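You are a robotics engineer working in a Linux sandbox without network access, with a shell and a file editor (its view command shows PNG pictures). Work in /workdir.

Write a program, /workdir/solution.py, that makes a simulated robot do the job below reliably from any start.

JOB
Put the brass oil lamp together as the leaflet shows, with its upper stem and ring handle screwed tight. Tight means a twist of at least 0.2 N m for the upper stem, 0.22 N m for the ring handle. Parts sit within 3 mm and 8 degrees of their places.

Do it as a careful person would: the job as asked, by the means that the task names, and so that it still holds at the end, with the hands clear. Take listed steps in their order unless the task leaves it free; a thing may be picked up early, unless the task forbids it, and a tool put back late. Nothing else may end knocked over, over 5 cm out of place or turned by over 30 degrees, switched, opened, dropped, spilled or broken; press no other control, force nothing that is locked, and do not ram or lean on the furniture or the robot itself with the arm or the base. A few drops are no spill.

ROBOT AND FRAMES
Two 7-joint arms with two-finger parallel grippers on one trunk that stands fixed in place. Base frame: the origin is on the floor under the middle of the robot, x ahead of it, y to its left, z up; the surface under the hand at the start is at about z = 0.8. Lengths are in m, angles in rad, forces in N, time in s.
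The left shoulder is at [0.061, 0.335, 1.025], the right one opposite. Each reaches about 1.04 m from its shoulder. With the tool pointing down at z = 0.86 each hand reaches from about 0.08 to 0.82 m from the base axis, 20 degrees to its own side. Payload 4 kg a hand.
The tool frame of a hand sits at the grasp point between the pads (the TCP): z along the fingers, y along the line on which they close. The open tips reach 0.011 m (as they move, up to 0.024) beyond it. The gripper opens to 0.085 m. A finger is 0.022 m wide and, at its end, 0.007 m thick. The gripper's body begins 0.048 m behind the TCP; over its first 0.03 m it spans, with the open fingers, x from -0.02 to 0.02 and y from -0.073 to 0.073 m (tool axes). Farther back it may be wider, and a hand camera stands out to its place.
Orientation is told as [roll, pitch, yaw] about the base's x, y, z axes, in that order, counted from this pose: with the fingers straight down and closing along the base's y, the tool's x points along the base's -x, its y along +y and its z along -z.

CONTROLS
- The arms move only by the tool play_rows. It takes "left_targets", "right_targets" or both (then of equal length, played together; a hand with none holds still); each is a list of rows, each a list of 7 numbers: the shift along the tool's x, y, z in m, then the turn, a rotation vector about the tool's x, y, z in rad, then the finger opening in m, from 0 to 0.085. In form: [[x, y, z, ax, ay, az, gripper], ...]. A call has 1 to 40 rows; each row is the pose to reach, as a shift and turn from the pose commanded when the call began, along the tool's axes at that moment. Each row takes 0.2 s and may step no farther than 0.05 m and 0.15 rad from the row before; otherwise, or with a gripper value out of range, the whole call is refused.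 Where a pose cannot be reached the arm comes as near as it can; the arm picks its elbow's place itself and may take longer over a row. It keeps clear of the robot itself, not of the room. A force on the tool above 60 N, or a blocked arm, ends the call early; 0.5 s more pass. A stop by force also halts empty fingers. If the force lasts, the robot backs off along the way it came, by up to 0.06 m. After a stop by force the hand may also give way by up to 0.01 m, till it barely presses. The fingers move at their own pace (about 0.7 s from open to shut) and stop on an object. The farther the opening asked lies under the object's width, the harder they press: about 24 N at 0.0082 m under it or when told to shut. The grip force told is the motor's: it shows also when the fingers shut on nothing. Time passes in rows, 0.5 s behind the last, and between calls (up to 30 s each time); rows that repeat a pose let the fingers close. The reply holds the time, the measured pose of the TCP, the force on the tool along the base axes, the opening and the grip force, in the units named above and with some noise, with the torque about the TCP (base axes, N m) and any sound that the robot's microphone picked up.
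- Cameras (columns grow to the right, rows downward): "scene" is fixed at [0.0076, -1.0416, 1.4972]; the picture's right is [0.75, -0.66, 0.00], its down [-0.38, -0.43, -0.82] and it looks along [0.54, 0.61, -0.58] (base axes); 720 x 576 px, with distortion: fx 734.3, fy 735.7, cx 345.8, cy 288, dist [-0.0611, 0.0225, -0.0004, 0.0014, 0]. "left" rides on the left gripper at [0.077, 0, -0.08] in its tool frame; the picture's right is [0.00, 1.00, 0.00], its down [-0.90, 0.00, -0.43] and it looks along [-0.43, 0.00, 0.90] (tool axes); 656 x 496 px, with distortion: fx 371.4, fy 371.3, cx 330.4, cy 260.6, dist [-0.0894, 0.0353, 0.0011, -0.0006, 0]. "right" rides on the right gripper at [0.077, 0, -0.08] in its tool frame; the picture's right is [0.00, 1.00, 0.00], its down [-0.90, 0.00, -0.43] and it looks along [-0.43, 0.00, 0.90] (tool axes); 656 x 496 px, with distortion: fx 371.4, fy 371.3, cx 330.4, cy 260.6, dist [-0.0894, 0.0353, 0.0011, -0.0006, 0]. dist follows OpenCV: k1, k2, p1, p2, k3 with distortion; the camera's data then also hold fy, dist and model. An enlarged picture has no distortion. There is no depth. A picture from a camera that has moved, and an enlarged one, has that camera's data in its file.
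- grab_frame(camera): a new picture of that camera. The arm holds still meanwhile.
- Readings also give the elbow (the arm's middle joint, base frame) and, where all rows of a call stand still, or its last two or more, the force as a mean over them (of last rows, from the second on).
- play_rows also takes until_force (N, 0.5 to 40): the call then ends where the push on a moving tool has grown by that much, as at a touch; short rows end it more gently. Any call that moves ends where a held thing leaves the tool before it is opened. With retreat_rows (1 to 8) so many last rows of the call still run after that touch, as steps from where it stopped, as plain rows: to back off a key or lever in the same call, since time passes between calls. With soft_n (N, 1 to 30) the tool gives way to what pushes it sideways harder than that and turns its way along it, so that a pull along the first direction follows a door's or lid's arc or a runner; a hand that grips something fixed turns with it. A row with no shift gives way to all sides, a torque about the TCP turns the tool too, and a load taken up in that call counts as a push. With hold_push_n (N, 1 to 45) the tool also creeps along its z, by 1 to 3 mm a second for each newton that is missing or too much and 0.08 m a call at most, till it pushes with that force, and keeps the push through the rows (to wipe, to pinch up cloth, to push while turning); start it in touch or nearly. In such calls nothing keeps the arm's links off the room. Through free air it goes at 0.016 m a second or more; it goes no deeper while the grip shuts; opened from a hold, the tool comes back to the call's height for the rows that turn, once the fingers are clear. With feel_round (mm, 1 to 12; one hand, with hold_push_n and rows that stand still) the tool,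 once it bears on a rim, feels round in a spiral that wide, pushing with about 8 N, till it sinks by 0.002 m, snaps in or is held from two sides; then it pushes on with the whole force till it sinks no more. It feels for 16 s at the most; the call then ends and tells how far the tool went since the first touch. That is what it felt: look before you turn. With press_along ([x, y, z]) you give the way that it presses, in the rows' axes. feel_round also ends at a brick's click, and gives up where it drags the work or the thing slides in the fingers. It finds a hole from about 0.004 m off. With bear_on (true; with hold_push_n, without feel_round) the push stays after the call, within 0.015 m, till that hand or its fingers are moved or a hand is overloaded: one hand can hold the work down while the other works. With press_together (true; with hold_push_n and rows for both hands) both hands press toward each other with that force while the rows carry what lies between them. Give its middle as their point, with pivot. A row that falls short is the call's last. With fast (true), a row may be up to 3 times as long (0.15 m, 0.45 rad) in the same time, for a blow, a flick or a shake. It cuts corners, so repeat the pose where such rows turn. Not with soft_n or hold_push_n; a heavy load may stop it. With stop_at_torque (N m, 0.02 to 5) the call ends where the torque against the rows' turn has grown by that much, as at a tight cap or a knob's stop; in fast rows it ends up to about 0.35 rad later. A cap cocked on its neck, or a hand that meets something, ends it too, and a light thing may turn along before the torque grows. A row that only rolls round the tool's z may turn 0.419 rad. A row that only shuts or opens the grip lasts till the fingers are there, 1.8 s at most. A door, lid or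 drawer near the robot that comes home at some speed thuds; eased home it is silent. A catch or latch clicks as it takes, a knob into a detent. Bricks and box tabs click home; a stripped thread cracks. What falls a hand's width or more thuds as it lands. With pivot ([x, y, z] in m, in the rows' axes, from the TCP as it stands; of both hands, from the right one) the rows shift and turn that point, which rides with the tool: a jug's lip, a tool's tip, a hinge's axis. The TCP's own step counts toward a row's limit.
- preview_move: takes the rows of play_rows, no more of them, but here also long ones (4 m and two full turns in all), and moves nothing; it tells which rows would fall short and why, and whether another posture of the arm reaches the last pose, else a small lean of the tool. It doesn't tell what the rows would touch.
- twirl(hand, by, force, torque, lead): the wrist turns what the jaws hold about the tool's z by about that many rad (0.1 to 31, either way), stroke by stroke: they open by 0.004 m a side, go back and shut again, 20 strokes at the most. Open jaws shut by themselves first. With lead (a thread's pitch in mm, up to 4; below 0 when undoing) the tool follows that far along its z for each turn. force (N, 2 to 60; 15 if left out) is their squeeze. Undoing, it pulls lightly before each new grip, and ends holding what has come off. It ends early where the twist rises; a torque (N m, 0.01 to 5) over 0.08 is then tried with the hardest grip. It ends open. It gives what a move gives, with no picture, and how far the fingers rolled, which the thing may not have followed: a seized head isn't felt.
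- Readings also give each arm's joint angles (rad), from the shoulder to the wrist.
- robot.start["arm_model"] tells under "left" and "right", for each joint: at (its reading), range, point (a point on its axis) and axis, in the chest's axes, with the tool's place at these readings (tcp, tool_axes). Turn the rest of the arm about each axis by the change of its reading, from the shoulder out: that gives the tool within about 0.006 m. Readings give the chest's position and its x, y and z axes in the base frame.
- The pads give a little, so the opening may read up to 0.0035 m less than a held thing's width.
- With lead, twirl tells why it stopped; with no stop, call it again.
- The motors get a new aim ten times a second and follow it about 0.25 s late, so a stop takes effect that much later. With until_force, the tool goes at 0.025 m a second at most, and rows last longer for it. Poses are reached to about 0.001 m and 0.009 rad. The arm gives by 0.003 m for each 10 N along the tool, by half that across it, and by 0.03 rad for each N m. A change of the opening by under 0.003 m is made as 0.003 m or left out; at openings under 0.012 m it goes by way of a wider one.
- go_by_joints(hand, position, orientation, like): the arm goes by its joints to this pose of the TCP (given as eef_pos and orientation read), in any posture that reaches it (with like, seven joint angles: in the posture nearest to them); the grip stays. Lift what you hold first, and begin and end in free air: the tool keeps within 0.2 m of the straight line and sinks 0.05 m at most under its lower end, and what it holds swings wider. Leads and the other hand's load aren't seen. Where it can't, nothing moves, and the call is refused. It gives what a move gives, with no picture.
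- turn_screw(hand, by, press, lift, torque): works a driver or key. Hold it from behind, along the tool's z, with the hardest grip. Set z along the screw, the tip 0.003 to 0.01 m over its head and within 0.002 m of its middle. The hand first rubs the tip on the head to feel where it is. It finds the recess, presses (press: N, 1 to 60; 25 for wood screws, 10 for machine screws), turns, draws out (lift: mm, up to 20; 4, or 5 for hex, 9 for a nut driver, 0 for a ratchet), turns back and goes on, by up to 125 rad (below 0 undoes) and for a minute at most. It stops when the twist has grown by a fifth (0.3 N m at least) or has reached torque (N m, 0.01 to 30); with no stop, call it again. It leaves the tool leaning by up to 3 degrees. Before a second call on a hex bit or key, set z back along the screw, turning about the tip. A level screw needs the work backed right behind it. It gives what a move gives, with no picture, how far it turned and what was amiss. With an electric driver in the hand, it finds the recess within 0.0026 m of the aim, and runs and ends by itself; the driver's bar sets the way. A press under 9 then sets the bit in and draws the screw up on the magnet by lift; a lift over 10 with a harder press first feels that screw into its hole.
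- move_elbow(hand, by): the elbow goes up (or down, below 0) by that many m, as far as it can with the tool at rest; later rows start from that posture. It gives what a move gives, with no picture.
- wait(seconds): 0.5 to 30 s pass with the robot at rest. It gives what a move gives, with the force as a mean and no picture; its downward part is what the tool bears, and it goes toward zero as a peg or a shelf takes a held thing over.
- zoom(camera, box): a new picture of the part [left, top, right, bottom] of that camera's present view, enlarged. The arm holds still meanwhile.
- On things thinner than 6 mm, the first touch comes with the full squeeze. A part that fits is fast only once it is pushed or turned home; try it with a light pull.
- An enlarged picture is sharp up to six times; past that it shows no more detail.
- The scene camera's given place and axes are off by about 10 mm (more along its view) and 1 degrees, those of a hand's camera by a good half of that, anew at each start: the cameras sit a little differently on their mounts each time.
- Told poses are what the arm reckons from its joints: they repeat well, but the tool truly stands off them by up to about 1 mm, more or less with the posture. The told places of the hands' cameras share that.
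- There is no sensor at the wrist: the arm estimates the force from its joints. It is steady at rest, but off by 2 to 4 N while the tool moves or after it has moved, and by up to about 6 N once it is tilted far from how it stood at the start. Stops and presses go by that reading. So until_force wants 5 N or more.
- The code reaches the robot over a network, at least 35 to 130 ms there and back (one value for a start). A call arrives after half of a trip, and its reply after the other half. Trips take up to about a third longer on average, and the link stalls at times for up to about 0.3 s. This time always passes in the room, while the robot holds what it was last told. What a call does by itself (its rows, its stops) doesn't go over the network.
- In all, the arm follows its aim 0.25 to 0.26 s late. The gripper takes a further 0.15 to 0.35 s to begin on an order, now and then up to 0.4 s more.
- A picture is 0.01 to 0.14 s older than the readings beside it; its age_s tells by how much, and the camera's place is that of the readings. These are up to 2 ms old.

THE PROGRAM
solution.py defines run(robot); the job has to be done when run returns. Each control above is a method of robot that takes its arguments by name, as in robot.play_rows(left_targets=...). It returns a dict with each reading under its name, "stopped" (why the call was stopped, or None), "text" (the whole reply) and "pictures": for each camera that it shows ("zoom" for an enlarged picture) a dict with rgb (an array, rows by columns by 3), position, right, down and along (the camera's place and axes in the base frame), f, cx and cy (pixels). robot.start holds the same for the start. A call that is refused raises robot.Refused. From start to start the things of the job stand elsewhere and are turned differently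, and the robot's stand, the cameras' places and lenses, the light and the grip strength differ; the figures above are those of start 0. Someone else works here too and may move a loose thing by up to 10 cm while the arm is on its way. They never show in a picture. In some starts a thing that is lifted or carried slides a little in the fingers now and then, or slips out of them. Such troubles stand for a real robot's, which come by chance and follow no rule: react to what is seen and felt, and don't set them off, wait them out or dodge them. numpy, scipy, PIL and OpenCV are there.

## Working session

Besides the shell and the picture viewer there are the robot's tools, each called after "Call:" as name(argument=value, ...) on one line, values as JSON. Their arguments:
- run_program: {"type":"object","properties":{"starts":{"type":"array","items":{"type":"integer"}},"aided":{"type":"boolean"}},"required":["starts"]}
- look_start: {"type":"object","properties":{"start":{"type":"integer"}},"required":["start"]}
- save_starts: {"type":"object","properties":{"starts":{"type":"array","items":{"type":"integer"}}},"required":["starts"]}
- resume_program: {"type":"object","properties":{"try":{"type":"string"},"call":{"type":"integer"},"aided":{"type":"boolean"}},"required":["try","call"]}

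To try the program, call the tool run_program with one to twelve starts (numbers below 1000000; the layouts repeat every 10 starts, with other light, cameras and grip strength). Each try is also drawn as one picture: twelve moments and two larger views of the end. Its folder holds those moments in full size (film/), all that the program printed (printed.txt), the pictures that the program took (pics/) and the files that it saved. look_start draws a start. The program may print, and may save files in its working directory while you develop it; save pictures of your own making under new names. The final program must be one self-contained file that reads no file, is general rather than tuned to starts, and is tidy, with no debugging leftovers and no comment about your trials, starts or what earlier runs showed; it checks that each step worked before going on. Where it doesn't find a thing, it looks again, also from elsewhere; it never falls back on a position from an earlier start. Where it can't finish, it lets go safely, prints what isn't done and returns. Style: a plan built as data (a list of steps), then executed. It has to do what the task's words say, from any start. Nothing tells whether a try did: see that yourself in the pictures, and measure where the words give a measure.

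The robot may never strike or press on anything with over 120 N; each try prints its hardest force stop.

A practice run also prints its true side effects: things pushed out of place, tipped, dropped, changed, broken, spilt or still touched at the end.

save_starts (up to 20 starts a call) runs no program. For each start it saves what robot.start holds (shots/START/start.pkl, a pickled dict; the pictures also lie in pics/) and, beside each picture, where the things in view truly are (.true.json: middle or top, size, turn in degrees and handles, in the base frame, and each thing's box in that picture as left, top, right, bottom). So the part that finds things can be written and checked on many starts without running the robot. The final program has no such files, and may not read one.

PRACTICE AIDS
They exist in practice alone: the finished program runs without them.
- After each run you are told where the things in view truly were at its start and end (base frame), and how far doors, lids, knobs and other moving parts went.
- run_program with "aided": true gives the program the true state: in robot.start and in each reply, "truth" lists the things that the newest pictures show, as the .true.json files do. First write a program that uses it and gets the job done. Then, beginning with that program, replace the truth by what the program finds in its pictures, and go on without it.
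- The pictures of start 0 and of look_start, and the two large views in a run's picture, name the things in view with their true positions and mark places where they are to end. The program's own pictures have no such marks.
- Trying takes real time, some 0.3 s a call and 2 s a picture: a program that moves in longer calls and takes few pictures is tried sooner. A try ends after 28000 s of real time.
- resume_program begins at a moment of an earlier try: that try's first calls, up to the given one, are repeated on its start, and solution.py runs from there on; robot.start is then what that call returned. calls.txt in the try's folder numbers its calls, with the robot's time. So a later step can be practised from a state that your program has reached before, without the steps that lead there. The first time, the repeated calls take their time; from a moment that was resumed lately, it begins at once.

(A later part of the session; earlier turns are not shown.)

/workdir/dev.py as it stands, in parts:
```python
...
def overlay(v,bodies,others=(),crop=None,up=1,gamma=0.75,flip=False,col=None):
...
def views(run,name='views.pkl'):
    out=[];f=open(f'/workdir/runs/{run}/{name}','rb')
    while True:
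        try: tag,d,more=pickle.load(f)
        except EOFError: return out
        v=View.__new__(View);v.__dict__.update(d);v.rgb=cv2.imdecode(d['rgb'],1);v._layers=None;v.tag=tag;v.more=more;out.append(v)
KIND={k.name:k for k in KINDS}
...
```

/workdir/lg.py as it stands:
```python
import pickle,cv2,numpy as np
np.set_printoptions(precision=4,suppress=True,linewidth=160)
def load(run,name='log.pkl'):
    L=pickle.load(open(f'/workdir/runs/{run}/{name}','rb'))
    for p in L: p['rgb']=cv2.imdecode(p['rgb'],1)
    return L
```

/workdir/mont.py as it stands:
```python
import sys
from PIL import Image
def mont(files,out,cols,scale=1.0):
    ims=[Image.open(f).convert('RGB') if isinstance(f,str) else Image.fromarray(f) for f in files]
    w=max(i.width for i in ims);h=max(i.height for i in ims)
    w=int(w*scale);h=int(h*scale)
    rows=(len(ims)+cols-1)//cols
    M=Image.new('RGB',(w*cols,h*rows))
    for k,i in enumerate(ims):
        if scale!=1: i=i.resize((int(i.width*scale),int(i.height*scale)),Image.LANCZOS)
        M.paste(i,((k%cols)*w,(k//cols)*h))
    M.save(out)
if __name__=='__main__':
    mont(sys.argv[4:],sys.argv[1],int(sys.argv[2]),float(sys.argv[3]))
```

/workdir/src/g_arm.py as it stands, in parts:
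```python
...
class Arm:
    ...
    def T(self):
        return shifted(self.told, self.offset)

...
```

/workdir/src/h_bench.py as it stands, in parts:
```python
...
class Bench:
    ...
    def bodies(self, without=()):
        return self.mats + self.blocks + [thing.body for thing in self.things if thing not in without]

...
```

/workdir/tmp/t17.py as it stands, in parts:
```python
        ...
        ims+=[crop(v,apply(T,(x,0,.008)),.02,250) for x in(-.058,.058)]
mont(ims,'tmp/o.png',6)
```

Call:
run_program(starts=[34,35,37])

```text
start 34: the program ran to its end; ended at 605 s after 415 calls; force stops 0; side effects: none; picture: runs/015_start34/film.png
truly, at the start (base frame, m): lamp foot middle [0.699, -0.064, 0.886], turned -92.0 degrees; baluster middle [0.544, 0.227, 0.833], turned -55.0 degrees; drip pan middle [0.725, 0.24, 0.822], turned -90.0 degrees; brass bead middle [0.554, 0.136, 0.823], turned -3.0 degrees; oil font middle [0.71, 0.11, 0.834], turned -45.0 degrees; wick holder middle [0.57, 0.27, 0.822], turned -90.0 degrees; wick holder middle [0.564, 0.31, 0.818], turned -158.0 degrees; wick holder middle [0.62, 0.27, 0.822], turned -90.0 degrees; wick holder middle [0.62, 0.22, 0.822], turned -90.0 degrees; font lid middle [0.585, -0.205, 0.824], turned -90.0 degrees; shade bar middle [0.659, -0.288, 0.822], turned -178.0 degrees; fluted collar middle [0.578, -0.378, 0.82], turned -52.0 degrees; lamp shade middle [0.75, -0.22, 0.85], turned 0.0 degrees; lamp shade middle [0.75, -0.295, 0.85], turned 0.0 degrees; upper stem middle [0.785, -0.186, 0.826], turned -169.0 degrees; ring handle middle [0.639, -0.388, 0.822], turned -136.0 degrees
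truly, at the end (base frame, m): lamp foot middle [0.628, -0.09, 0.886], turned -90.0 degrees; baluster middle [0.627, -0.089, 0.847], turned 159.0 degrees; drip pan middle [0.627, -0.089, 0.874], turned 174.0 degrees; brass bead middle [0.628, -0.09, 0.891], turned 13.0 degrees; oil font middle [0.628, -0.09, 0.92], turned -6.0 degrees; wick holder middle [0.826, -0.129, 0.808], turned 156.0 degrees; wick holder middle [0.57, -0.085, 0.946], turned -4.0 degrees; wick holder middle [0.633, -0.033, 0.946], turned -140.0 degrees; wick holder middle [0.622, -0.148, 0.946], turned -112.0 degrees; font lid middle [0.627, -0.089, 0.95], turned -81.0 degrees; shade bar middle [0.659, -0.288, 0.822], turned -178.0 degrees; fluted collar middle [0.578, -0.378, 0.82], turned -52.0 degrees; lamp shade middle [0.75, -0.22, 0.85], turned 0.0 degrees; lamp shade middle [0.75, -0.295, 0.85], turned 0.0 degrees; upper stem middle [0.785, -0.186, 0.826], turned -169.0 degrees; ring handle middle [0.639, -0.388, 0.822], turned -136.0 degrees
solution.py:1769: RuntimeWarning: invalid value encountered in divide
  "lamp", (lamp.borne / lamp.shown).round(2), (lamp.T - host.T)[:3, 3] / MM, heading(lamp.T @ inv(host.T)) / DEG)

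start 35: the program crashed; ended at 632 s after 414 calls; force stops 0; side effects: velon lid is still touched; picture: runs/015_start35/film.png
truly, at the start (base frame, m): lamp foot middle [0.645, 0.08, 0.886], turned -89.0 degrees; baluster middle [0.497, 0.307, 0.833], turned -112.0 degrees; drip pan middle [0.675, 0.39, 0.822], turned -90.0 degrees; brass bead middle [0.493, 0.247, 0.823], turned 118.0 degrees; oil font middle [0.66, 0.26, 0.834], turned -45.0 degrees; wick holder middle [0.52, 0.42, 0.822], turned -90.0 degrees; wick holder middle [0.52, 0.37, 0.822], turned -90.0 degrees; wick holder middle [0.503, 0.46, 0.818], turned -167.0 degrees; wick holder middle [0.57, 0.37, 0.822], turned -90.0 degrees; font lid middle [0.652, -0.049, 0.824], turned -100.0 degrees; shade bar middle [0.6, -0.169, 0.822], turned 81.0 degrees; fluted collar middle [0.562, -0.04, 0.82], turned -2.0 degrees; lamp shade middle [0.7, -0.07, 0.85], turned 0.0 degrees; lamp shade middle [0.7, -0.145, 0.85], turned 0.0 degrees; upper stem middle [0.501, -0.211, 0.826], turned -66.0 degrees; ring handle middle [0.545, -0.21, 0.842], turned -90.0 degrees
truly, at the end (base frame, m): lamp foot middle [0.607, 0.1, 0.886], turned -93.0 degrees; baluster middle [0.607, 0.1, 0.847], turned 81.0 degrees; drip pan middle [0.606, 0.1, 0.874], turned -122.0 degrees; brass bead middle [0.606, 0.1, 0.891], turned 168.0 degrees; oil font middle [0.607, 0.1, 0.92], turned -101.0 degrees; wick holder middle [0.68, 0.137, 0.808], turned 154.0 degrees; wick holder middle [0.493, 0.07, 0.808], turned -104.0 degrees; wick holder middle [0.756, 0.18, 0.808], turned -35.0 degrees; wick holder middle [0.595, 0.043, 0.946], turned -131.0 degrees; font lid middle [0.652, -0.049, 0.859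], turned -100.0 degrees; shade bar middle [0.6, -0.169, 0.822], turned 81.0 degrees; fluted collar middle [0.562, -0.04, 0.82], turned -2.0 degrees; lamp shade middle [0.7, -0.07, 0.85], turned 0.0 degrees; lamp shade middle [0.7, -0.145, 0.85], turned 0.0 degrees; upper stem middle [0.501, -0.211, 0.826], turned -66.0 degrees; ring handle middle [0.545, -0.21, 0.842], turned -90.0 degrees
Traceback (most recent call last):
  File "solution.py", line 2001, in run
    mount(bench, arms, kind, host, seat, depth)
    ~~~~~^^^^^^^^^^^^^^^^^^^^^^^^^^^^^^^^^^^^^^
  File "solution.py", line 1891, in mount
    transfer = fetch(bench, arms, thing, Goal(host.T @ pose(p=seat) @ yaws, depth + 12 * MM))
  File "solution.py", line 1855, in fetch
    travel(bench, transfer.arm, transfer.place.q_above)
    ~~~~~~^^^^^^^^^^^^^^^^^^^^^^^^^^^^^^^^^^^^^^^^^^^^^
  File "solution.py", line 1534, in travel
    raise Trouble("there is no free way for the arm")
<run_path>.Trouble: there is no free way for the arm

start 37: the program crashed; ended at 361 s after 216 calls; force stops 0; side effects: none; picture: runs/015_start37/film.png
truly, at the start (base frame, m): lamp foot middle [0.65, -0.017, 0.886], turned -88.0 degrees; baluster middle [0.566, 0.268, 0.833], turned -139.0 degrees; drip pan middle [0.728, 0.341, 0.822], turned -26.0 degrees; brass bead middle [0.542, 0.172, 0.823], turned -68.0 degrees; oil font middle [0.71, 0.16, 0.834], turned -45.0 degrees; wick holder middle [0.57, 0.32, 0.822], turned -90.0 degrees; wick holder middle [0.532, 0.354, 0.818], turned 102.0 degrees; wick holder middle [0.62, 0.32, 0.822], turned -90.0 degrees; wick holder middle [0.58, 0.082, 0.818], turned -76.0 degrees; font lid middle [0.688, -0.202, 0.824], turned -107.0 degrees; shade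 bar middle [0.678, -0.295, 0.822], turned -172.0 degrees; fluted collar middle [0.724, -0.123, 0.82], turned 168.0 degrees; lamp shade middle [0.756, -0.169, 0.85], turned 0.0 degrees; lamp shade middle [0.757, -0.244, 0.85], turned 0.0 degrees; upper stem middle [0.786, -0.379, 0.812], turned -79.0 degrees; ring handle middle [0.603, -0.367, 0.817], turned 57.0 degrees
truly, at the end (base frame, m): lamp foot middle [0.614, -0.039, 0.886], turned -90.0 degrees; baluster middle [0.614, -0.038, 0.847], turned 67.0 degrees; drip pan middle [0.798, 0.253, 0.82], turned -41.0 degrees; brass bead middle [0.542, 0.172, 0.823], turned -68.0 degrees; oil font middle [0.709, 0.159, 0.834], turned -46.0 degrees; wick holder middle [0.57, 0.32, 0.822], turned -90.0 degrees; wick holder middle [0.532, 0.354, 0.818], turned 102.0 degrees; wick holder middle [0.62, 0.32, 0.822], turned -90.0 degrees; wick holder middle [0.58, 0.082, 0.818], turned -76.0 degrees; font lid middle [0.688, -0.202, 0.824], turned -107.0 degrees; shade bar middle [0.678, -0.295, 0.822], turned -172.0 degrees; fluted collar middle [0.724, -0.123, 0.82], turned 168.0 degrees; lamp shade middle [0.756, -0.169, 0.85], turned 0.0 degrees; lamp shade middle [0.757, -0.244, 0.85], turned 0.0 degrees; upper stem middle [0.786, -0.379, 0.812], turned -79.0 degrees; ring handle middle [0.603, -0.367, 0.817], turned 57.0 degrees
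Traceback (most recent call last):
  File "solution.py", line 2001, in run
    mount(bench, arms, kind, host, seat, depth)
    ~~~~~^^^^^^^^^^^^^^^^^^^^^^^^^^^^^^^^^^^^^^
  File "solution.py", line 1891, in mount
    transfer = fetch(bench, arms, thing, Goal(host.T @ pose(p=seat) @ yaws, depth + 12 * MM))
  File "solution.py", line 1855, in fetch
    travel(bench, transfer.arm, transfer.place.q_above)
    ~~~~~~^^^^^^^^^^^^^^^^^^^^^^^^^^^^^^^^^^^^^^^^^^^^^
  File "solution.py", line 1536, in travel
    go_evenly(arm, node)
    ~~~~~~~~~^^^^^^^^^^^
  File "solution.py", line 905, in go_evenly
    raise Trouble("the arm was stopped on its way")
<run_path>.Trouble: the arm was stopped on its way
```

```bash
cd /workdir; grep -E '^#|TEXT|^R' runs/015_start34/log.txt | grep -v rated | cut -c1-230
```

```text
# 74 cpu16 sites 17 (lamp foot oil font drip pan shade bar lamp shade lamp shade font lid upper stem ring handle baluster brass bead fluted collar wick holder wick holder wick holder wick holder)
# 146 cpu36 ((drip pan [724.64 238.74 821.52] 0.10) (lamp foot [698.44 -63.61 886.94] 0.29) (shade bar [ 657.43 -287.67  821.64] 0.08) (upper stem [ 783.31 -185.21  827.6 ] 91.69) (font lid [ 583.75 -203.92  825.49] 0.17) (ring ha
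# 146 cpu36 CHECKPOINT survey
# 146 cpu36 spot [626.8  -90.   799.87] [698.01 -63.68 800.94] (0.01 0.50)
# 146 cpu37 plan lamp foot right 0.30 w8 | tilt 30 az 44 camz 0.50 open 26 c 0.11 | tilt 30 az 45 camz 0.50 open 26 c 0.11
# 152 cpu38 pick lamp foot right [0.94 0.75 0.86 0.74] [-0.46 -1.48 -1.19] [-0.02  0.09 -0.18]
# 155 cpu38 gripped 7.90 7.80 [-0.46  0.63 -0.25]
# 160 cpu38 set down True [-0.37  0.29  3.96]
# 162 cpu38 CHECKPOINT foot
# 162 cpu42 plan baluster left 0.98 w32 | tilt 50 az 48 camz 0.76 open 50 c 0.32 | tilt 50 az -90 camz 0.76 open 50 c 0.36
# 170 cpu42 pick baluster left [0.81 0.79 0.86 0.77] [-0.43 -0.76 -1.34] [0.13 0.04 0.19]
# 173 cpu42 gripped 32.40 32.50 [-0.27  0.2  -0.09]
# 180 cpu43 sight baluster [0.81 0.8 ] [0.25 0.97 1.15] [-0.81  0.35  0.08] lamp [0.64 0.61] [-0.81 -1.09 -0.25] -0.00
# 183 cpu43 sight baluster [0.82 0.81] [ 0.25  0.03 -0.49] [-0.24 -0.28 -0.24] lamp [0.68 0.78] [-0.19 -0.12 -0.69] 0.29
# 185 cpu43 over [ 0.2   0.06 -0.34] [ 0.02 -0.09 -0.07]
# 186 cpu43 entry False [-0.1  -0.04 -7.54]
# 189 cpu43 slide False [ 0.2  -1.14  4.86]
# 190 cpu43 seat False [ 0.3  -0.34 -2.24]
# 195 cpu43 CHECKPOINT baluster
# 195 cpu44 plan drip pan left 1.33 w24 | tilt 40 az 30 camz 0.64 open 42 c 0.27 | tilt 40 az -75 camz 0.64 open 42 c 0.39
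# 202 cpu45 pick drip pan left [0.87 0.88 0.87 0.62] [-1.36  0.2   0.36] [ 0.   -0.01  0.07]
# 205 cpu45 gripped 23.90 24.20 [-0.08 -0.56 -0.47]
R go_by_joints l {'position': [0.623, -0.082, 1.018]} REFUSED it found no way there; nothing moved
# 212 cpu46 sight drip pan [0.84 0.59] [1.45 0.39 0.82] [-0.75 -0.74 -0.25] lamp [0.65 0.74] [ 0.3   0.34 -0.  ] -0.03
# 215 cpu46 sight drip pan [0.77 0.68] [-0.22  0.26 -0.66] [0.12 0.13 0.41] lamp [0.67 0.68] [-0.55  0.8  -1.36] 0.32
# 217 cpu46 over [-0.7  -0.87  0.15] [-0.19  0.02  0.06]
# 218 cpu46 entry False [-0.1  -0.17 -8.15]
# 220 cpu46 slide False [ 0.3  -0.17  4.95]
# 221 cpu46 seat True [ 0.6   0.63 -1.05]
# 226 cpu46 CHECKPOINT pan
# 226 cpu53 plan brass bead left 1.67 w27 | tilt 40 az -90 camz 0.64 open 45 c 0.45 | tilt 40 az -74 camz 0.64 open 45 c 0.70
# 230 cpu53 pick brass bead left [0.76 0.86 0.8  0.77] [-0.23  0.88 -0.84] [ 0.48 -0.17 -0.08]
# 233 cpu53 gripped 27.50 27.00 [-0.69  0.29  0.35]
# 239 cpu54 sight brass bead [0.81 0.9 ] [-0.31  0.52  0.6 ] [-0.66  1.06 -0.02] lamp [0.65 0.7 ] [0.54 0.17 0.24] 0.11
# 242 cpu54 sight brass bead [0.77 0.91] [-0.31  0.08 -0.28] [-0.22  0.61 -0.05] lamp [0.77 0.76] [ 0.45 -0.85 -0.37] 0.34
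# 244 cpu54 over [-0.13 -0.53 -0.2 ] [ 0.06 -0.02 -0.08]
# 245 cpu54 entry False [ 0.57  0.47 -8.4 ]
# 247 cpu54 slide False [-0.13  0.37  4.8 ]
# 248 cpu54 seat True [-0.13 -0.03 -0.4 ]
# 253 cpu54 CHECKPOINT bead
# 253 cpu55 plan oil font left 0.38 w55 | tilt 20 az -90 camz 0.34 open 73 c 0.12 | tilt 20 az -58 camz 0.34 open 73 c 0.09
# 257 cpu56 pick oil font left [0.66 0.55 0.56 0.68] [-0.32  1.21 -0.67] [ 0.03 -0.   -0.02]
# 260 cpu56 gripped 56.90 55.40 [-0.95  0.38 -0.2 ]
# 266 cpu56 sight oil font [0.63 0.6 ] [ 0.7  1.1 -0.1] [-0.44 -0.1   0.03] lamp [0.8  0.88] [-0.92 -0.12 -0.84] 0.73
# 269 cpu57 sight oil font [0.64 0.6 ] [-0.39 -0.58  0.03] [0.44 0.13 0.22] lamp [0.62 0.94] [-0.38  0.89 -0.58] 0.25
# 271 cpu57 over [ 1.16 -0.05  0.61] [ 0.28  0.26 -0.01]
# 272 cpu57 entry False [ 0.06  0.25 -7.89]
# 274 cpu57 slide False [0.46 0.45 5.51]
# 275 cpu57 seat False [ 0.16  0.25 -0.59]
# 280 cpu57 CHECKPOINT font
# 280 cpu66 plan wick holder left 2.16 w16 | tilt 20 az 88 camz 0.34 open 34 c 0.29 | tilt 20 az -73 camz 0.34 open 34 c 0.97
# 285 cpu66 pick wick holder left [0.79 0.6  0.65 0.76] [ 0.42 -0.38 -0.04] [-0.27  0.11 -0.52]
# 288 cpu66 gripped 16.00 15.80 [ 0.38 -0.03  0.47]
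# 295 cpu67 sight wick holder [0.74 0.76] [0.15 0.62 1.23] [-0.57 -0.9  -0.15] lamp [0.57 0.72] [ 0.6  -0.47 -0.1 ] -0.01
# 298 cpu67 sight wick holder [0.78 0.77] [-0.41  0.11  0.4 ] [ 0.53 -0.77  0.28] lamp [0.61 0.74] [-0.03  0.17 -0.39] 0.02
# 300 cpu67 over [ 0.34  0.14 -0.21] [ 0.39  0.12 -0.22]
# 301 cpu67 entry False [-0.16  0.34 -7.61]
# 303 cpu67 seat True [-0.66 -0.26 -1.21]
# 308 cpu67 CHECKPOINT holder
# 308 cpu71 plan wick holder left 2.12 w16 | tilt 20 az -44 camz 0.34 open 34 c 0.14 | tilt 20 az -43 camz 0.34 open 34 c 1.08
# 311 cpu71 pick wick holder left [0.74 0.58 0.59 0.73] [-0.65  0.93  0.43] [0.19 0.22 0.19]
# 314 cpu71 gripped 15.70 15.80 [-0.33  0.29  0.5 ]
# 320 cpu72 sight wick holder [0.61 0.92] [-0.18  0.17  1.65] [-0.37 -0.36 -0.13] lamp [0.59 0.76] [0.54 0.16 0.16] 1.23
# 323 cpu72 sight wick holder [0.68 0.98] [0.23 0.11 0.13] [-0.01 -0.72  0.01] lamp [0.63 0.77] [-0.1  -0.1  -0.22] 0.01
# 325 cpu72 over [ 0.45  0.18 -0.63] [0.17 0.38 0.04]
# 326 cpu72 entry False [ 0.65  0.08 -8.43]
# 328 cpu72 seat False [-0.25 -0.12 -0.33]
# 333 cpu72 CHECKPOINT holder
# 333 cpu75 plan wick holder left 2.06 w16 | tilt 20 az -29 camz 0.34 open 34 c 0.17 | tilt 20 az -57 camz 0.34 open 34 c 0.98
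# 337 cpu75 pick wick holder left [0.73 0.64 0.66 0.86] [-0.07  0.1  -0.05] [0.13 0.25 0.1 ]
# 340 cpu75 gripped 16.00 15.80 [ 0.13  0.03 -0.26]
# 346 cpu76 sight wick holder [0.65 0.63] [-0.36  0.28  1.2 ] [-0.47  0.75 -0.13] lamp [0.31 0.36] [-0.06 -0.32  0.57] 2.74
# 349 cpu76 sight wick holder [0.64 0.7 ] [-0.32  0.18  0.09] [-0.3   0.16 -0.09] lamp [0.59 0.66] [-0.14  1.3  -0.16] 4.06
# 351 cpu76 over [0.12 0.19 0.08] [ 0.19  0.06 -0.08]
# 352 cpu76 entry False [-0.28 -0.41 -7.42]
# 354 cpu76 seat False [-0.08 -0.81 -1.22]
# 359 cpu76 CHECKPOINT holder
# 359 cpu79 plan wick holder left 1.95 w16 | tilt 10 az 30 camz 0.17 open 34 c 0.17 | tilt 10 az -20 camz 0.17 open 34 c 0.88
# 363 cpu79 pick wick holder left [0.74 0.63 0.62 0.71] [ 0.22 -0.1  -0.18] [-0.3   0.28  0.04]
# 366 cpu79 gripped 16.00 15.80 [-0.39  0.24  0.07]
# 372 cpu79 sight wick holder [0.66 0.98] [-0.23  0.24  0.4 ] [-0.38  0.4  -0.  ] lamp [0.61 0.79] [-0.18 -1.04  0.64] 0.13
# 375 cpu80 sight wick holder [0.72 0.97] [-0.22  0.16 -0.06] [ 0.08 -0.08  0.06] lamp [0.6  0.82] [-0.21  0.11 -0.18] -0.06
# 377 cpu80 over [ 0.38  0.79 -0.23] [-0.01 -0.36  0.16]
# 378 cpu80 entry False [ 0.78 -0.51 -8.23]
# 380 cpu80 seat False [ 0.58 -0.01 -1.23]
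# 385 cpu80 CHECKPOINT holder
# 385 cpu80 plan font lid right 1.23 w20 | tilt 10 az 16 camz 0.17 open 38 c 0.13 | tilt 10 az 32 camz 0.18 open 38 c 0.30
# 391 cpu81 pick font lid right [0.91 0.85 0.83 0.88] [-0.4  -2.31 -0.74] [-0.21 -0.03  0.02]
# 394 cpu81 gripped 20.00 20.00 [ 0.54  0.72 -0.92]
# 400 cpu81 sight font lid [0.79 0.7 ] [-0.86  0.73 -1.21] [-0.49 -0.26  0.05] lamp [ nan 0.68] [0.74 0.81 0.06] -0.28
# 403 cpu82 sight font lid [0.81 0.84] [-0.1   0.34  0.36] [0.71 0.17 0.23] lamp [0.56 0.76] [ 0.38 -1.68  0.69] -0.22
# 405 cpu82 over [ 0.47 -0.16  0.2 ] [ 0.   -0.25 -0.09]
# 406 cpu82 entry False [ 0.07  0.14 -8.1 ]
# 408 cpu82 slide False [-0.43 -0.26  5.2 ]
# 409 cpu82 seat True [ 0.17  0.14 -0.8 ]
# 414 cpu82 CHECKPOINT lid
```

```bash
cd /workdir && tail -22 runs/015_start37/log.txt | cut -c1-250; grep -E '^#|TEXT|^R' runs/015_start35/log.txt | grep -v rated | cut -c1-230 | tail -48
```

```text
200 t336 play_rows l n11 [-8.61 -0.34  5.85  0.05  0.22 -0.05  0.  ] {'until_force': 7} -> [612.5 -33.9 859.2] F [-1.2 -2.   2.9] M [ 0.34 -0.01 -0.09] gap 30.8/35 stopped in row 11 (left hand): TOUCH
# 200 cpu50 seat True [-0.44 -1.01  0.05]
201 zoom r {'box': [270, 32, 378, 114]}
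202 t338 play_rows l n1 [ 0.   0.   0.   0.   0.   0.  50.5]  -> [612.4 -32.4 859.1] F [ 1.9 -0.9  0.5] M [ 0.15  0.11 -0.25] gap 50.4/0 
203 t339 play_rows l n4 [ -0.04   0.37 -45.     0.     0.     0.    50.5 ]  -> [612.4   2.7 888.2] F [ 1.2  0.4 -0.3] M [ 0.19 -0.07 -0.13] gap 50.4/0 
204 zoom l {'box': [200, 202, 449, 391]}
205 zoom r {'box': [270, 32, 378, 114]}
# 205 cpu50 CHECKPOINT baluster
# 205 cpu51 plan drip pan left 1.26 w24 | tilt 50 az 0 camz 0.77 open 42 c 0.19 | tilt 50 az -90 camz 0.76 open 42 c 0.46
206 t342 play_rows l n1 [ 0.   0.   0.   0.   0.   0.  42.2]  -> [612.3   2.  888. ] F [ 1.2  0.4 -0.3] M [ 0.19 -0.07 -0.12] gap 42.4/0 
207 t346 go_by_joints l {'position': [0.669, 0.181, 1.0]} -> [ 669.1  180.6 1000.6] F [-1.9 -0.2 -0.7] M [ 0.09 -0.31 -0.11] gap 42.4/0 
208 t350 go_by_joints l {'position': [0.681, 0.34, 0.874]} -> [681.  339.6 873.5] F [-1.1 -1.2  1.3] M [ 0.1   0.14 -0.01] gap 42.4/0 
209 t351 play_rows l n1 [ 0.22 -0.67 -0.34 -0.01  0.02 -0.14 42.2 ]  -> [681.  341.  873.7] F [-1.4 -0.7  1.6] M [ 0.18 -0.1  -0.14] gap 42.4/0 
210 zoom l {'box': [126, 145, 532, 452]}
# 210 cpu52 pick drip pan left [0.9  0.83 0.8  0.75] [ 0.78 -1.19 -0.67] [-0.   -0.15  0.03]
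211 t352 play_rows l n1 [-0.12  1.94  0.78  0.01  0.17 -0.16 42.2 ]  -> [681.4 338.9 873.4] F [-1.7  0.7  1.3] M [ 0.06  0.11 -0.2 ] gap 42.4/0 
212 t355 play_rows l n10 [-0.29 -0.04 45.29 -0.15 -0.18  0.39 42.2 ] {'until_force': 12} -> [716.  338.9 843.6] F [-1.9  1.1  1.6] M [-0.14  0.02 -0.08] gap 42.4/0 
213 t356 play_rows l n1 [0. 0. 0. 0. 0. 0. 0.]  -> [715.9 339.1 844. ] F [-1.6  0.7  1.2] M [-0.07  0.04 -0.14] gap 23.2/34 
# 213 cpu52 gripped 23.20 24.20 [-0.22 -0.14 -0.32]
214 t358 play_rows l n5 [ 26.82  -0.11 -22.49   0.     0.     0.     0.  ]  -> [715.8 338.8 879.3] F [-1.5  0.   0.1] M [-0.14  0.05 -0.23] gap 23.2/35 
215 t361 go_by_joints l {'position': [0.712, 0.142, 1.1]} -> [753.4 221.6 986.1] F [-2.  -0.6  2.5] M [0.26 0.1  0.14] gap 0.0/25 stopped (left hand): the held thing left the tool; the commanded pose is now the measured one
    TEXT stopped (left hand): the held thing left the tool; the commanded pose is now the measured one
# 283 cpu58 sight oil font [0.67 0.48] [-0.69 -0.15 -0.6 ] [ 0.06 -0.19 -0.31] lamp [0.89 0.71] [-0.67  0.42 -0.43] -0.97
# 286 cpu58 sight oil font [0.65 0.53] [-0.27 -0.26  0.52] [0.27 0.14 0.13] lamp [0.54 0.71] [ 0.88 -0.01 -0.02] -0.64
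# 288 cpu58 over [ 0.05 -0.22 -1.13] [-0.25  0.09 -0.34]
# 289 cpu58 entry False [ 0.35 -0.12 -7.73]
# 291 cpu58 slide False [ 0.35 -0.22  4.77]
# 292 cpu58 seat False [-0.35  0.08 -4.03]
# 297 cpu59 CHECKPOINT font
# 297 cpu65 plan wick holder left 1.91 w16 | tilt 0 az -149 camz 0.00 open 34 c 0.17 | tilt 0 az -43 camz 0.00 open 34 c 0.73
# 302 cpu65 pick wick holder left [0.73 0.65 0.69 0.69] [ 0.19 -0.82 -0.36] [-0.19  0.08  0.29]
# 305 cpu65 gripped 15.50 15.80 [0.07 0.47 0.2 ]
# 311 cpu65 sight wick holder [0.71 0.53] [ 1.23  0.08 -1.49] [-0.39 -0.67  0.03] lamp [0.73 0.69] [ 0.28 -0.55 -1.14] 0.36
# 314 cpu66 sight wick holder [0.69 0.77] [ 0.56 -0.25 -0.32] [ 0.48 -0.77 -0.11] lamp [0.68 0.69] [ 0.05  0.49 -1.08] -0.02
# 316 cpu66 over [-0.08  0.03 -0.24] [-0.1   0.18  0.27]
# 317 cpu66 entry False [ 0.52  0.13 -8.44]
# 319 cpu66 seat False [-0.78 -0.37 -2.04]
# 324 cpu66 CHECKPOINT holder
# 324 cpu67 plan wick holder left 2.53 w16 | tilt 10 az -47 camz 0.17 open 34 c 0.73 | tilt 10 az -46 camz 0.17 open 34 c 0.84
# 328 cpu67 pick wick holder left [0.72 0.68 0.69 0.62] [ 0.33 -0.17 -0.05] [-0.17 -0.06  0.32]
# 331 cpu67 gripped 15.50 15.80 [-0.29 -1.    0.62]
# 337 cpu68 sight wick holder [0.67 0.87] [ 1.07 -0.01 -1.24] [ 0.11 -1.04  0.04] lamp [0.59 0.78] [-0.29 -0.37 -0.59] 0.18
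# 340 cpu68 sight wick holder [0.61 0.79] [ 0.1  -0.18  0.61] [ 0.21 -0.55  0.07] lamp [0.66 0.8 ] [-0.16  0.18 -0.25] -0.13
# 342 cpu68 over [ 0.4   0.33 -0.23] [-0.28 -0.19  0.14]
# 343 cpu68 entry False [-0.3  -0.57 -7.83]
# 345 cpu68 seat False [ 0.2  -0.27 -1.33]
# 350 cpu68 CHECKPOINT holder
# 350 cpu69 plan wick holder left 2.16 w16 | tilt 0 az -132 camz 0.00 open 34 c 0.42 | tilt 0 az 58 camz -0.00 open 34 c 0.79
# 354 cpu70 pick wick holder left [0.67 0.71 0.69 0.72] [ 0.23 -0.48 -0.44] [-0.14  0.31 -0.04]
# 357 cpu70 gripped 15.50 15.80 [-0.72 -0.5   0.01]
# 363 cpu70 sight wick holder [0.66 0.68] [ 1.1  -0.07  0.93] [ 0.17 -1.02 -0.  ] lamp [0.64 0.69] [-1.17  0.2   0.13] 0.31
# 366 cpu71 sight wick holder [0.67 0.59] [-0.27 -0.03  0.59] [ 0.22 -0.54 -0.  ] lamp [0.67 0.66] [-0.06  0.29 -0.38] 0.00
# 368 cpu71 over [ 0.73  0.14 -0.27] [0.14 0.3  0.05]
# 369 cpu71 entry False [-0.47  0.04 -7.67]
# 371 cpu71 seat False [-0.37 -1.06 -3.27]
# 376 cpu71 CHECKPOINT holder
# 376 cpu72 plan wick holder left 1.97 w16 | tilt 0 az -162 camz -0.00 open 34 c 0.29 | tilt 0 az 70 camz -0.00 open 34 c 0.73
# 380 cpu72 pick wick holder left [0.69 0.71 0.67 0.66] [ 0.4  -0.02 -0.43] [-0.14  0.57  0.35]
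# 383 cpu72 gripped 16.00 15.80 [-0.2   0.11  0.21]
# 389 cpu72 sight wick holder [0.69 0.95] [ 1.56 -0.15 -1.54] [ 0.15 -0.73 -0.  ] lamp [0.68 0.75] [ 0.95  0.28 -0.11] -1.05
# 392 cpu73 sight wick holder [0.67 0.98] [ 0.09 -0.06  0.39] [-0.   -0.55 -0.01] lamp [0.65 0.78] [-0.17  0.06 -0.13] -0.17
# 394 cpu73 over [-0.16 -0.1  -0.39] [ 0.13  0.15 -0.01]
# 395 cpu73 entry False [-0.26  0.   -7.39]
# 397 cpu73 seat False [ 0.84 -0.1  -1.59]
    TEXT heard: thud, thud
    TEXT heard: thud
# 402 cpu73 CHECKPOINT holder
# 402 cpu74 plan font lid right 1.37 w20 | tilt 10 az 31 camz 0.17 open 38 c 0.13 | tilt 10 az 45 camz 0.17 open 38 c 0.43
# 409 cpu74 pick font lid right [0.87 0.77 0.87 0.81] [ 0.04 -0.61 -0.19] [-0.07 -0.08 -0.07]
# 412 cpu74 gripped 20.80 20.00 [-0.38  0.29  0.31]
```

```bash
cd /workdir && awk '$1>=288 && $1<=295 || $1>=394 && $1<=402 || /TEXT/' runs/015_start35/log.txt | cut -c1-220; echo; awk '$1>=186 && $1<=192|| $1>=274 && $1<=277 || $1>=326 && $1<=330|| $1>=352 && $1<=356' runs/015_start34/log.txt | cut -c1-220; grep TEXT runs/015_start34/log.txt
```

```text
288 t461 play_rows l n5 [-1.08  0.59  8.19 -0.39  0.28  0.03  0.  ]  -> [ 605.4  101.7 1010. ] F [ 1.1 -0.4 -1.2] M [0.03 0.33 0.06] gap 56.7/28 
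289 t464 play_rows l n11 [-3.93 -0.2  10.14  0.34 -0.12 -0.24  0.  ] {'until_force': 6} -> [605.7 101.8 999.4] F [ 0.1  0.5 -2.7] M [-0.04  0.18  0.03] gap 56.7/28 
290 zoom r {'box': [270, 156, 379, 238]}
291 t469 play_rows l n20 [-20.68  -0.38  55.55   0.24  -0.07   0.19   0.  ] {'until_force': 10} -> [605.7 101.7 939.9] F [ 0.3 -0.4 -0.4] M [0.09 0.17 0.13] gap 56.7/28 
292 t471 play_rows l n10 [-3.73  0.09  9.04 -0.16 -0.07  0.03  0.  ] {'until_force': 7} -> [605.  102.  931.1] F [ 0.9 -1.3 -1.3] M [0.12 0.21 0.01] gap 56.7/28 
293 zoom r {'box': [272, 97, 380, 179]}
294 t473 play_rows l n1 [ 0.   0.   0.   0.   0.   0.  73.4]  -> [605.2 102.  931.4] F [-0.9  0.2  1.8] M [-0.03 -0.04  0.03] gap 73.5/0 
295 t474 play_rows l n4 [ -0.18   0.57 -45.     0.     0.     0.    73.4 ]  -> [594.5 113.4 973.3] F [0.2 0.  1.2] M [ 0.04  0.23 -0.13] gap 73.5/0 
394 t600 play_rows l n4 [-0.44  0.31  7.5  -0.03  0.31 -0.01  0.  ]  -> [608.6 158.7 983. ] F [-1.  -1.5  0.7] M [ 0.17 -0.03 -0.02] gap 16.0/28 
395 t603 play_rows l n12 [-0.14 -0.19 11.61 -0.03  0.2  -0.01  0.  ] {'until_force': 6} -> [608.5 158.8 972. ] F [ 0.1 -1.1  0.3] M [ 0.06 -0.05 -0.05] gap 16.0/28 
396 zoom r {'box': [288, 146, 397, 228]}
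397 t606 play_rows l n10 [-0.03 -0.2   9.61  0.2  -0.21 -0.01  0.  ] {'until_force': 7} -> [609.6 158.7 965.8] F [-0.7  0.2  5.6] M [ 0.16  0.17 -0.03] gap 16.0/28 
398 zoom r {'box': [287, 141, 395, 223]}
399 t608 play_rows l n1 [ 0.   0.   0.   0.   0.   0.  33.8]  -> [609.6 158.8 965.8] F [-0.3 -0.3 -0.4] M [ 0.17 -0.01  0.02] gap 33.6/0 
    TEXT heard: thud, thud
400 t609 play_rows l n4 [  0.91   0.27 -44.99   0.     0.     0.    33.8 ]  -> [ 608.1  157.9 1007.2] F [-0.9 -0.7 -0.6] M [ 0.   -0.09 -0.06] gap 33.6/0 
    TEXT heard: thud
401 zoom l {'box': [216, 201, 433, 365]}
402 zoom r {'box': [288, 143, 396, 225]}

186 t273 play_rows l n12 [-8.88  0.38  7.55 -0.    0.02 -0.11  0.  ] {'until_force': 6} -> [626.8 -80.9 998.1] F [-1.8  1.3 -2.4] M [-0.16 -0.08  0.2 ] gap 32.4/22 
187 zoom r {'box': [279, 152, 387, 234]}
188 t281 play_rows l n40 [-91.44   1.75  76.92  -0.     0.02  -0.1    0.  ] {'until_force': 10} -> [627.2 -82.1 878.4] F [-1.3  1.2 -3.2] M [-0.23 -0.01  0.2 ] gap 30.8/19 
189 t283 play_rows l n4 [-9.15  0.16  7.69 -0.    0.   -0.01  0.  ] {'until_force': 10} -> [627.1 -82.  866.5] F [-2.   1.1 -2.1] M [-0.07 -0.06  0.29] gap 30.8/20 
190 t285 play_rows l n10 [-8.27  0.33  5.47 -0.    0.02 -0.11  0.  ] {'until_force': 7} -> [627.2 -81.2 859.4] F [-0.2  0.2  0.6] M [-0.3   0.02  0.25] gap 30.8/19 
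191 zoom r {'box': [277, 41, 386, 123]}
192 t287 play_rows l n1 [ 0.   0.   0.   0.   0.   0.  50.5]  -> [627.1 -81.3 859.3] F [-1.7  1.7 -2.1] M [-0.25  0.02  0.22] gap 51.1/0 
274 t411 play_rows l n20 [-20.16   0.19  55.57  -0.08  -0.14  -0.04   0.  ] {'until_force': 10} -> [623.8 -84.4 936.3] F [ 3.7  0.6 -1.8] M [-0.12  0.19 -0.01] gap 56.9/23 
275 t414 play_rows l n11 [-3.5   0.61  9.92 -0.01 -0.2   0.07  0.  ] {'until_force': 7} -> [623.5 -84.6 930.2] F [2.7 2.8 2.3] M [-0.2   0.26 -0.07] gap 56.9/23 
276 zoom r {'box': [279, 96, 387, 178]}
277 t415 play_rows l n1 [ 0.   0.   0.   0.   0.   0.  73.4]  -> [623.6 -84.6 930.5] F [-0.2  0.9 -1.2] M [-0.3   0.07 -0.1 ] gap 73.6/0 
326 t492 play_rows l n12 [-4.22  0.49 10.56  0.11  0.4   0.08  0.  ] {'until_force': 6} -> [682.3 -99.2 973.2] F [ 0.   1.8 -0.4] M [-0.24  0.2   0.05] gap 15.7/23 
327 zoom r {'box': [225, 126, 334, 208]}
328 t495 play_rows l n9 [-3.5   0.54  7.84  0.25 -0.12 -0.29  0.  ] {'until_force': 7} -> [681.4 -99.4 969.3] F [-0.4  1.6  3.4] M [-0.24  0.09  0.02] gap 15.7/22 
329 zoom r {'box': [226, 122, 334, 204]}
330 t496 play_rows l n1 [ 0.   0.   0.   0.   0.   0.  33.8]  -> [681.4 -99.3 969.1] F [ 0.8  1.2 -1. ] M [-0.24  0.13  0.  ] gap 33.7/0 
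352 t528 play_rows l n13 [-3.85  0.4  11.45 -0.04  0.18 -0.1   0.  ] {'until_force': 6} -> [ 620.4 -145.1  974.5] F [ 0.8 -0.5 -1.4] M [-0.04  0.23  0.04] gap 16.0/23 
353 zoom r {'box': [256, 88, 373, 176]}
354 t530 play_rows l n10 [-3.25 -0.33  9.02 -0.04  0.06 -0.1   0.  ] {'until_force': 7} -> [ 620.6 -145.5  968.7] F [ 0.2 -2.5  4.8] M [-0.03  0.21  0.03] gap 16.0/23 
355 zoom r {'box': [256, 83, 372, 170]}
356 t532 play_rows l n1 [ 0.   0.   0.   0.   0.   0.  33.8]  -> [ 620.6 -145.4  968.6] F [ 0.   1.1 -0.3] M [-0.19  0.13 -0.01] gap 33.7/0 
```

```bash
cd /workdir && cat > tmp/v.py <<'E'
"""montage of kept views: run tag(s) first_call last_call [cols] [scale]"""
from dev import *
run,tags,a,b=sys.argv[1:5];cols=int(sys.argv[5]) if sys.argv[5:] else 4;sc=float(sys.argv[6]) if sys.argv[6:] else .55
ims=[]
for v in views(run):
    if v.tag in tags.split(',') and int(a)<=v.more['call']<=int(b):
        m=v.more;bodies=[(KIND[m['kind']].shape,m['T'])] if 'kind' in m and os.environ.get('O') else []
        if 'host' in m and bodies: bodies.append((KIND[m['host']].shape,m['H']))
        im=overlay(v,bodies,[(KIND[n].shape,T) for n,T in m.get('others',[])],flip=v.T[2,1]>0)
        cv2.putText(im,'%d %s %s'%(m['call'],v.tag,v.hand[0]),(5,30),0,1,(255,0,0),2);ims.append(im)
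mont(ims,'tmp/o.png',cols,sc)
E
python3 -m tmp.v 015_start35 watch,placed 316 402 4 0.55
```

```text
(no output)
```

View /workdir/tmp/o.png

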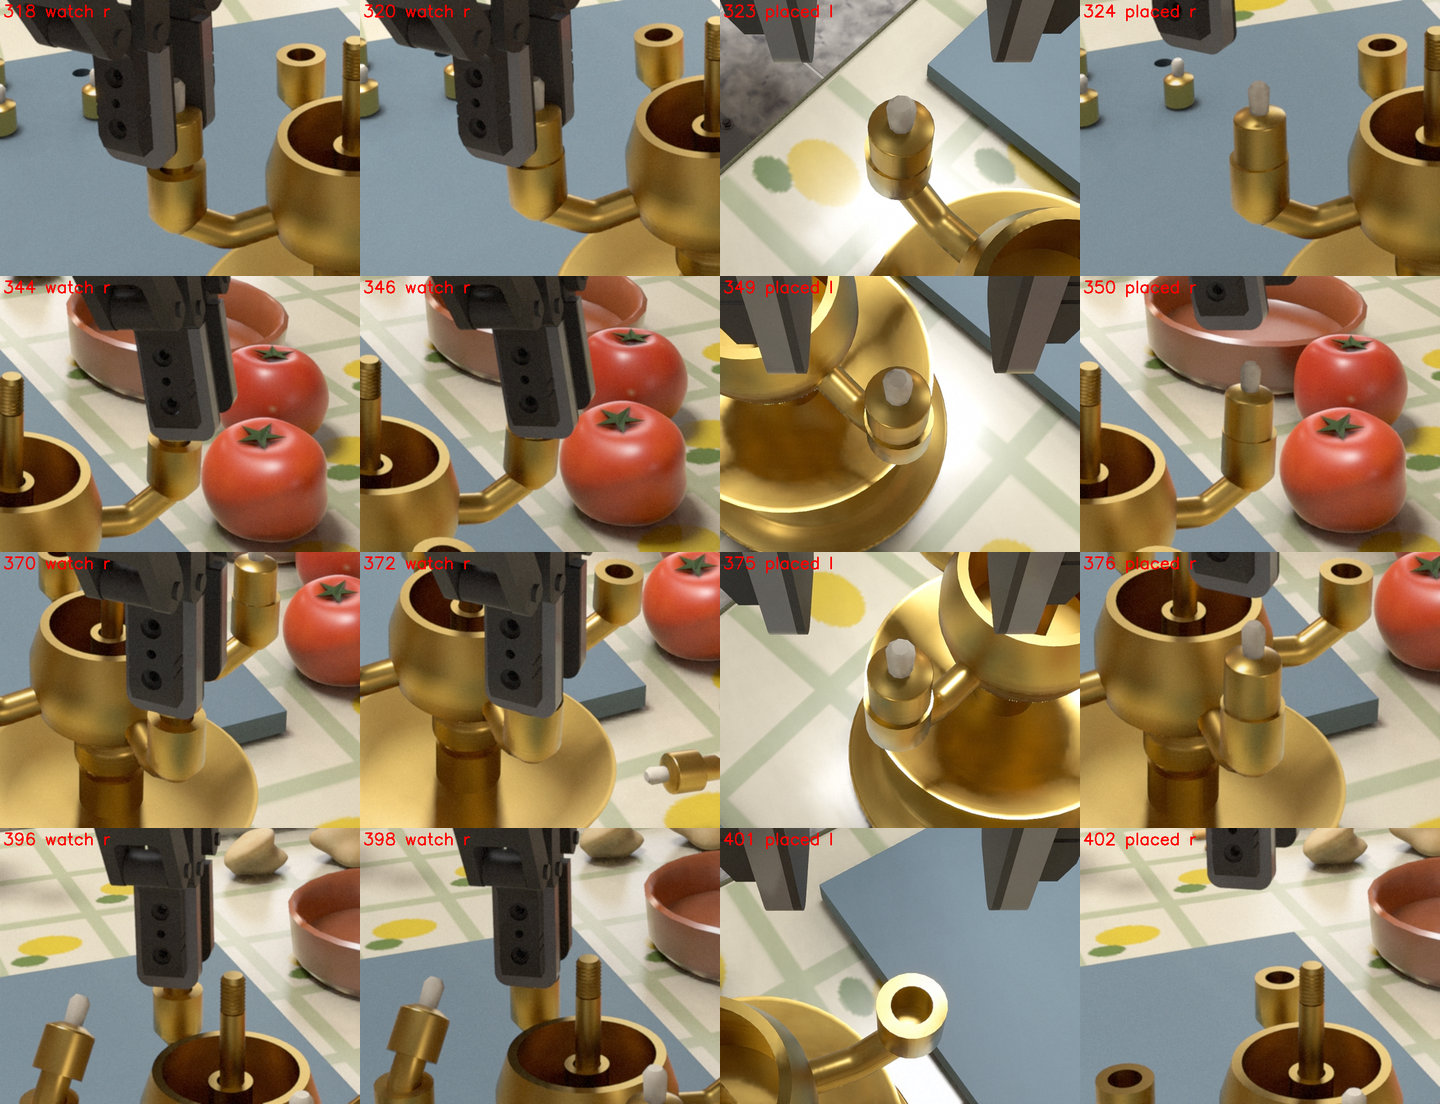

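```bash
cd /workdir && python3 -m tmp.v 015_start34 watch,placed 300 415 5 0.45; awk '$1>=301 && $1<=306 || $1>=378 && $1<=383 || $1>=406 && $1<=412' runs/015_start34/log.txt | cut -c1-220
```

```text
301 t460 play_rows l n12 [-4.25  0.36 11.    0.08  0.41 -0.21  0.  ] {'until_force': 6} -> [569.3 -73.8 974.1] F [ 0.2  1.4 -1.3] M [-0.24  0.19  0.01] gap 16.0/23 
302 zoom r {'box': [334, 116, 442, 198]}
303 t463 play_rows l n10 [-3.13 -0.02  8.86 -0.32 -0.05  0.22  0.  ] {'until_force': 7} -> [568.8 -74.4 968.5] F [-0.4  2.4  0. ] M [-0.37  0.12  0.04] gap 16.0/23 stopped in row 10 (left hand): TOUCH
304 zoom r {'box': [334, 111, 443, 193]}
305 t464 play_rows l n1 [ 0.   0.   0.   0.   0.   0.  33.8]  -> [569.4 -73.8 968.4] F [-0.8  2.7 -1.2] M [-0.43  0.12  0.01] gap 33.7/0 
306 t466 play_rows l n4 [  1.48   0.14 -44.98   0.     0.     0.    33.8 ]  -> [ 564.2  -59.4 1011. ] F [-0.4  0.8 -2.4] M [-0.21  0.05 -0.03] gap 33.7/0 
378 t560 play_rows l n12 [-2.14  0.95 11.57 -0.14 -0.34  0.14  0.  ] {'until_force': 6} -> [628.6 -30.4 972.1] F [1.2 0.8 0.2] M [-0.16  0.16  0.06] gap 16.0/23 
379 zoom r {'box': [292, 144, 401, 226]}
380 t562 play_rows l n9 [-2.33 -0.19  8.51  0.04  0.29  0.14  0.  ] {'until_force': 7} -> [628.4 -29.9 967.1] F [1.3 1.  3.4] M [-0.02  0.15  0.06] gap 16.0/23 
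381 zoom r {'box': [292, 141, 401, 223]}
382 t564 play_rows l n1 [ 0.   0.   0.   0.   0.   0.  33.8]  -> [628.3 -30.  967.2] F [ 1.3 -0.1 -0.9] M [-0.01  0.15  0.05] gap 33.7/0 
383 t565 play_rows l n4 [  0.11  -0.13 -45.     0.     0.     0.    33.8 ]  -> [ 620.1  -27.5 1008.3] F [ 0.5 -0.5 -0.8] M [ 0.09  0.11 -0.07] gap 33.7/0 
406 t597 play_rows r n13 [-2.5  -0.47 11.95  0.15 -0.22 -0.07  0.  ] {'until_force': 6} -> [ 623.2  -91.  1000.9] F [0.9 0.2 0.7] M [ 0.14 -0.06  0.03] gap 19.3/23 
407 zoom l {'box': [272, 137, 380, 219]}
408 t599 play_rows r n7 [-3.31 -0.09 18.61  0.27  0.41 -0.12  0.  ] {'until_force': 10} -> [622.7 -91.4 982.2] F [ 1.5  0.5 -0.9] M [ 0.15 -0.07  0.1 ] gap 19.3/23 
409 t602 play_rows r n11 [-1.29  0.   10.13 -0.24  0.01 -0.12  0.  ] {'until_force': 7} -> [623.3 -91.  976.2] F [ 0.  -1.5  1.3] M [ 0.31 -0.16  0.08] gap 19.3/23 stopped in row 11 (right hand): TOUCH
410 zoom l {'box': [272, 116, 381, 198]}
411 t604 play_rows r n1 [ 0.  0.  0.  0.  0.  0. 38.]  -> [623.4 -91.  976.2] F [ 0.4 -1.3  1. ] M [ 0.31 -0.13  0.09] gap 37.6/0 
412 t605 play_rows r n4 [  0.01   0.26 -45.     0.     0.     0.    38.  ]  -> [ 616.   -95.3 1020.2] F [0.4 1.  0.8] M [-0.13 -0.03 -0.02] gap 37.6/0 
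```

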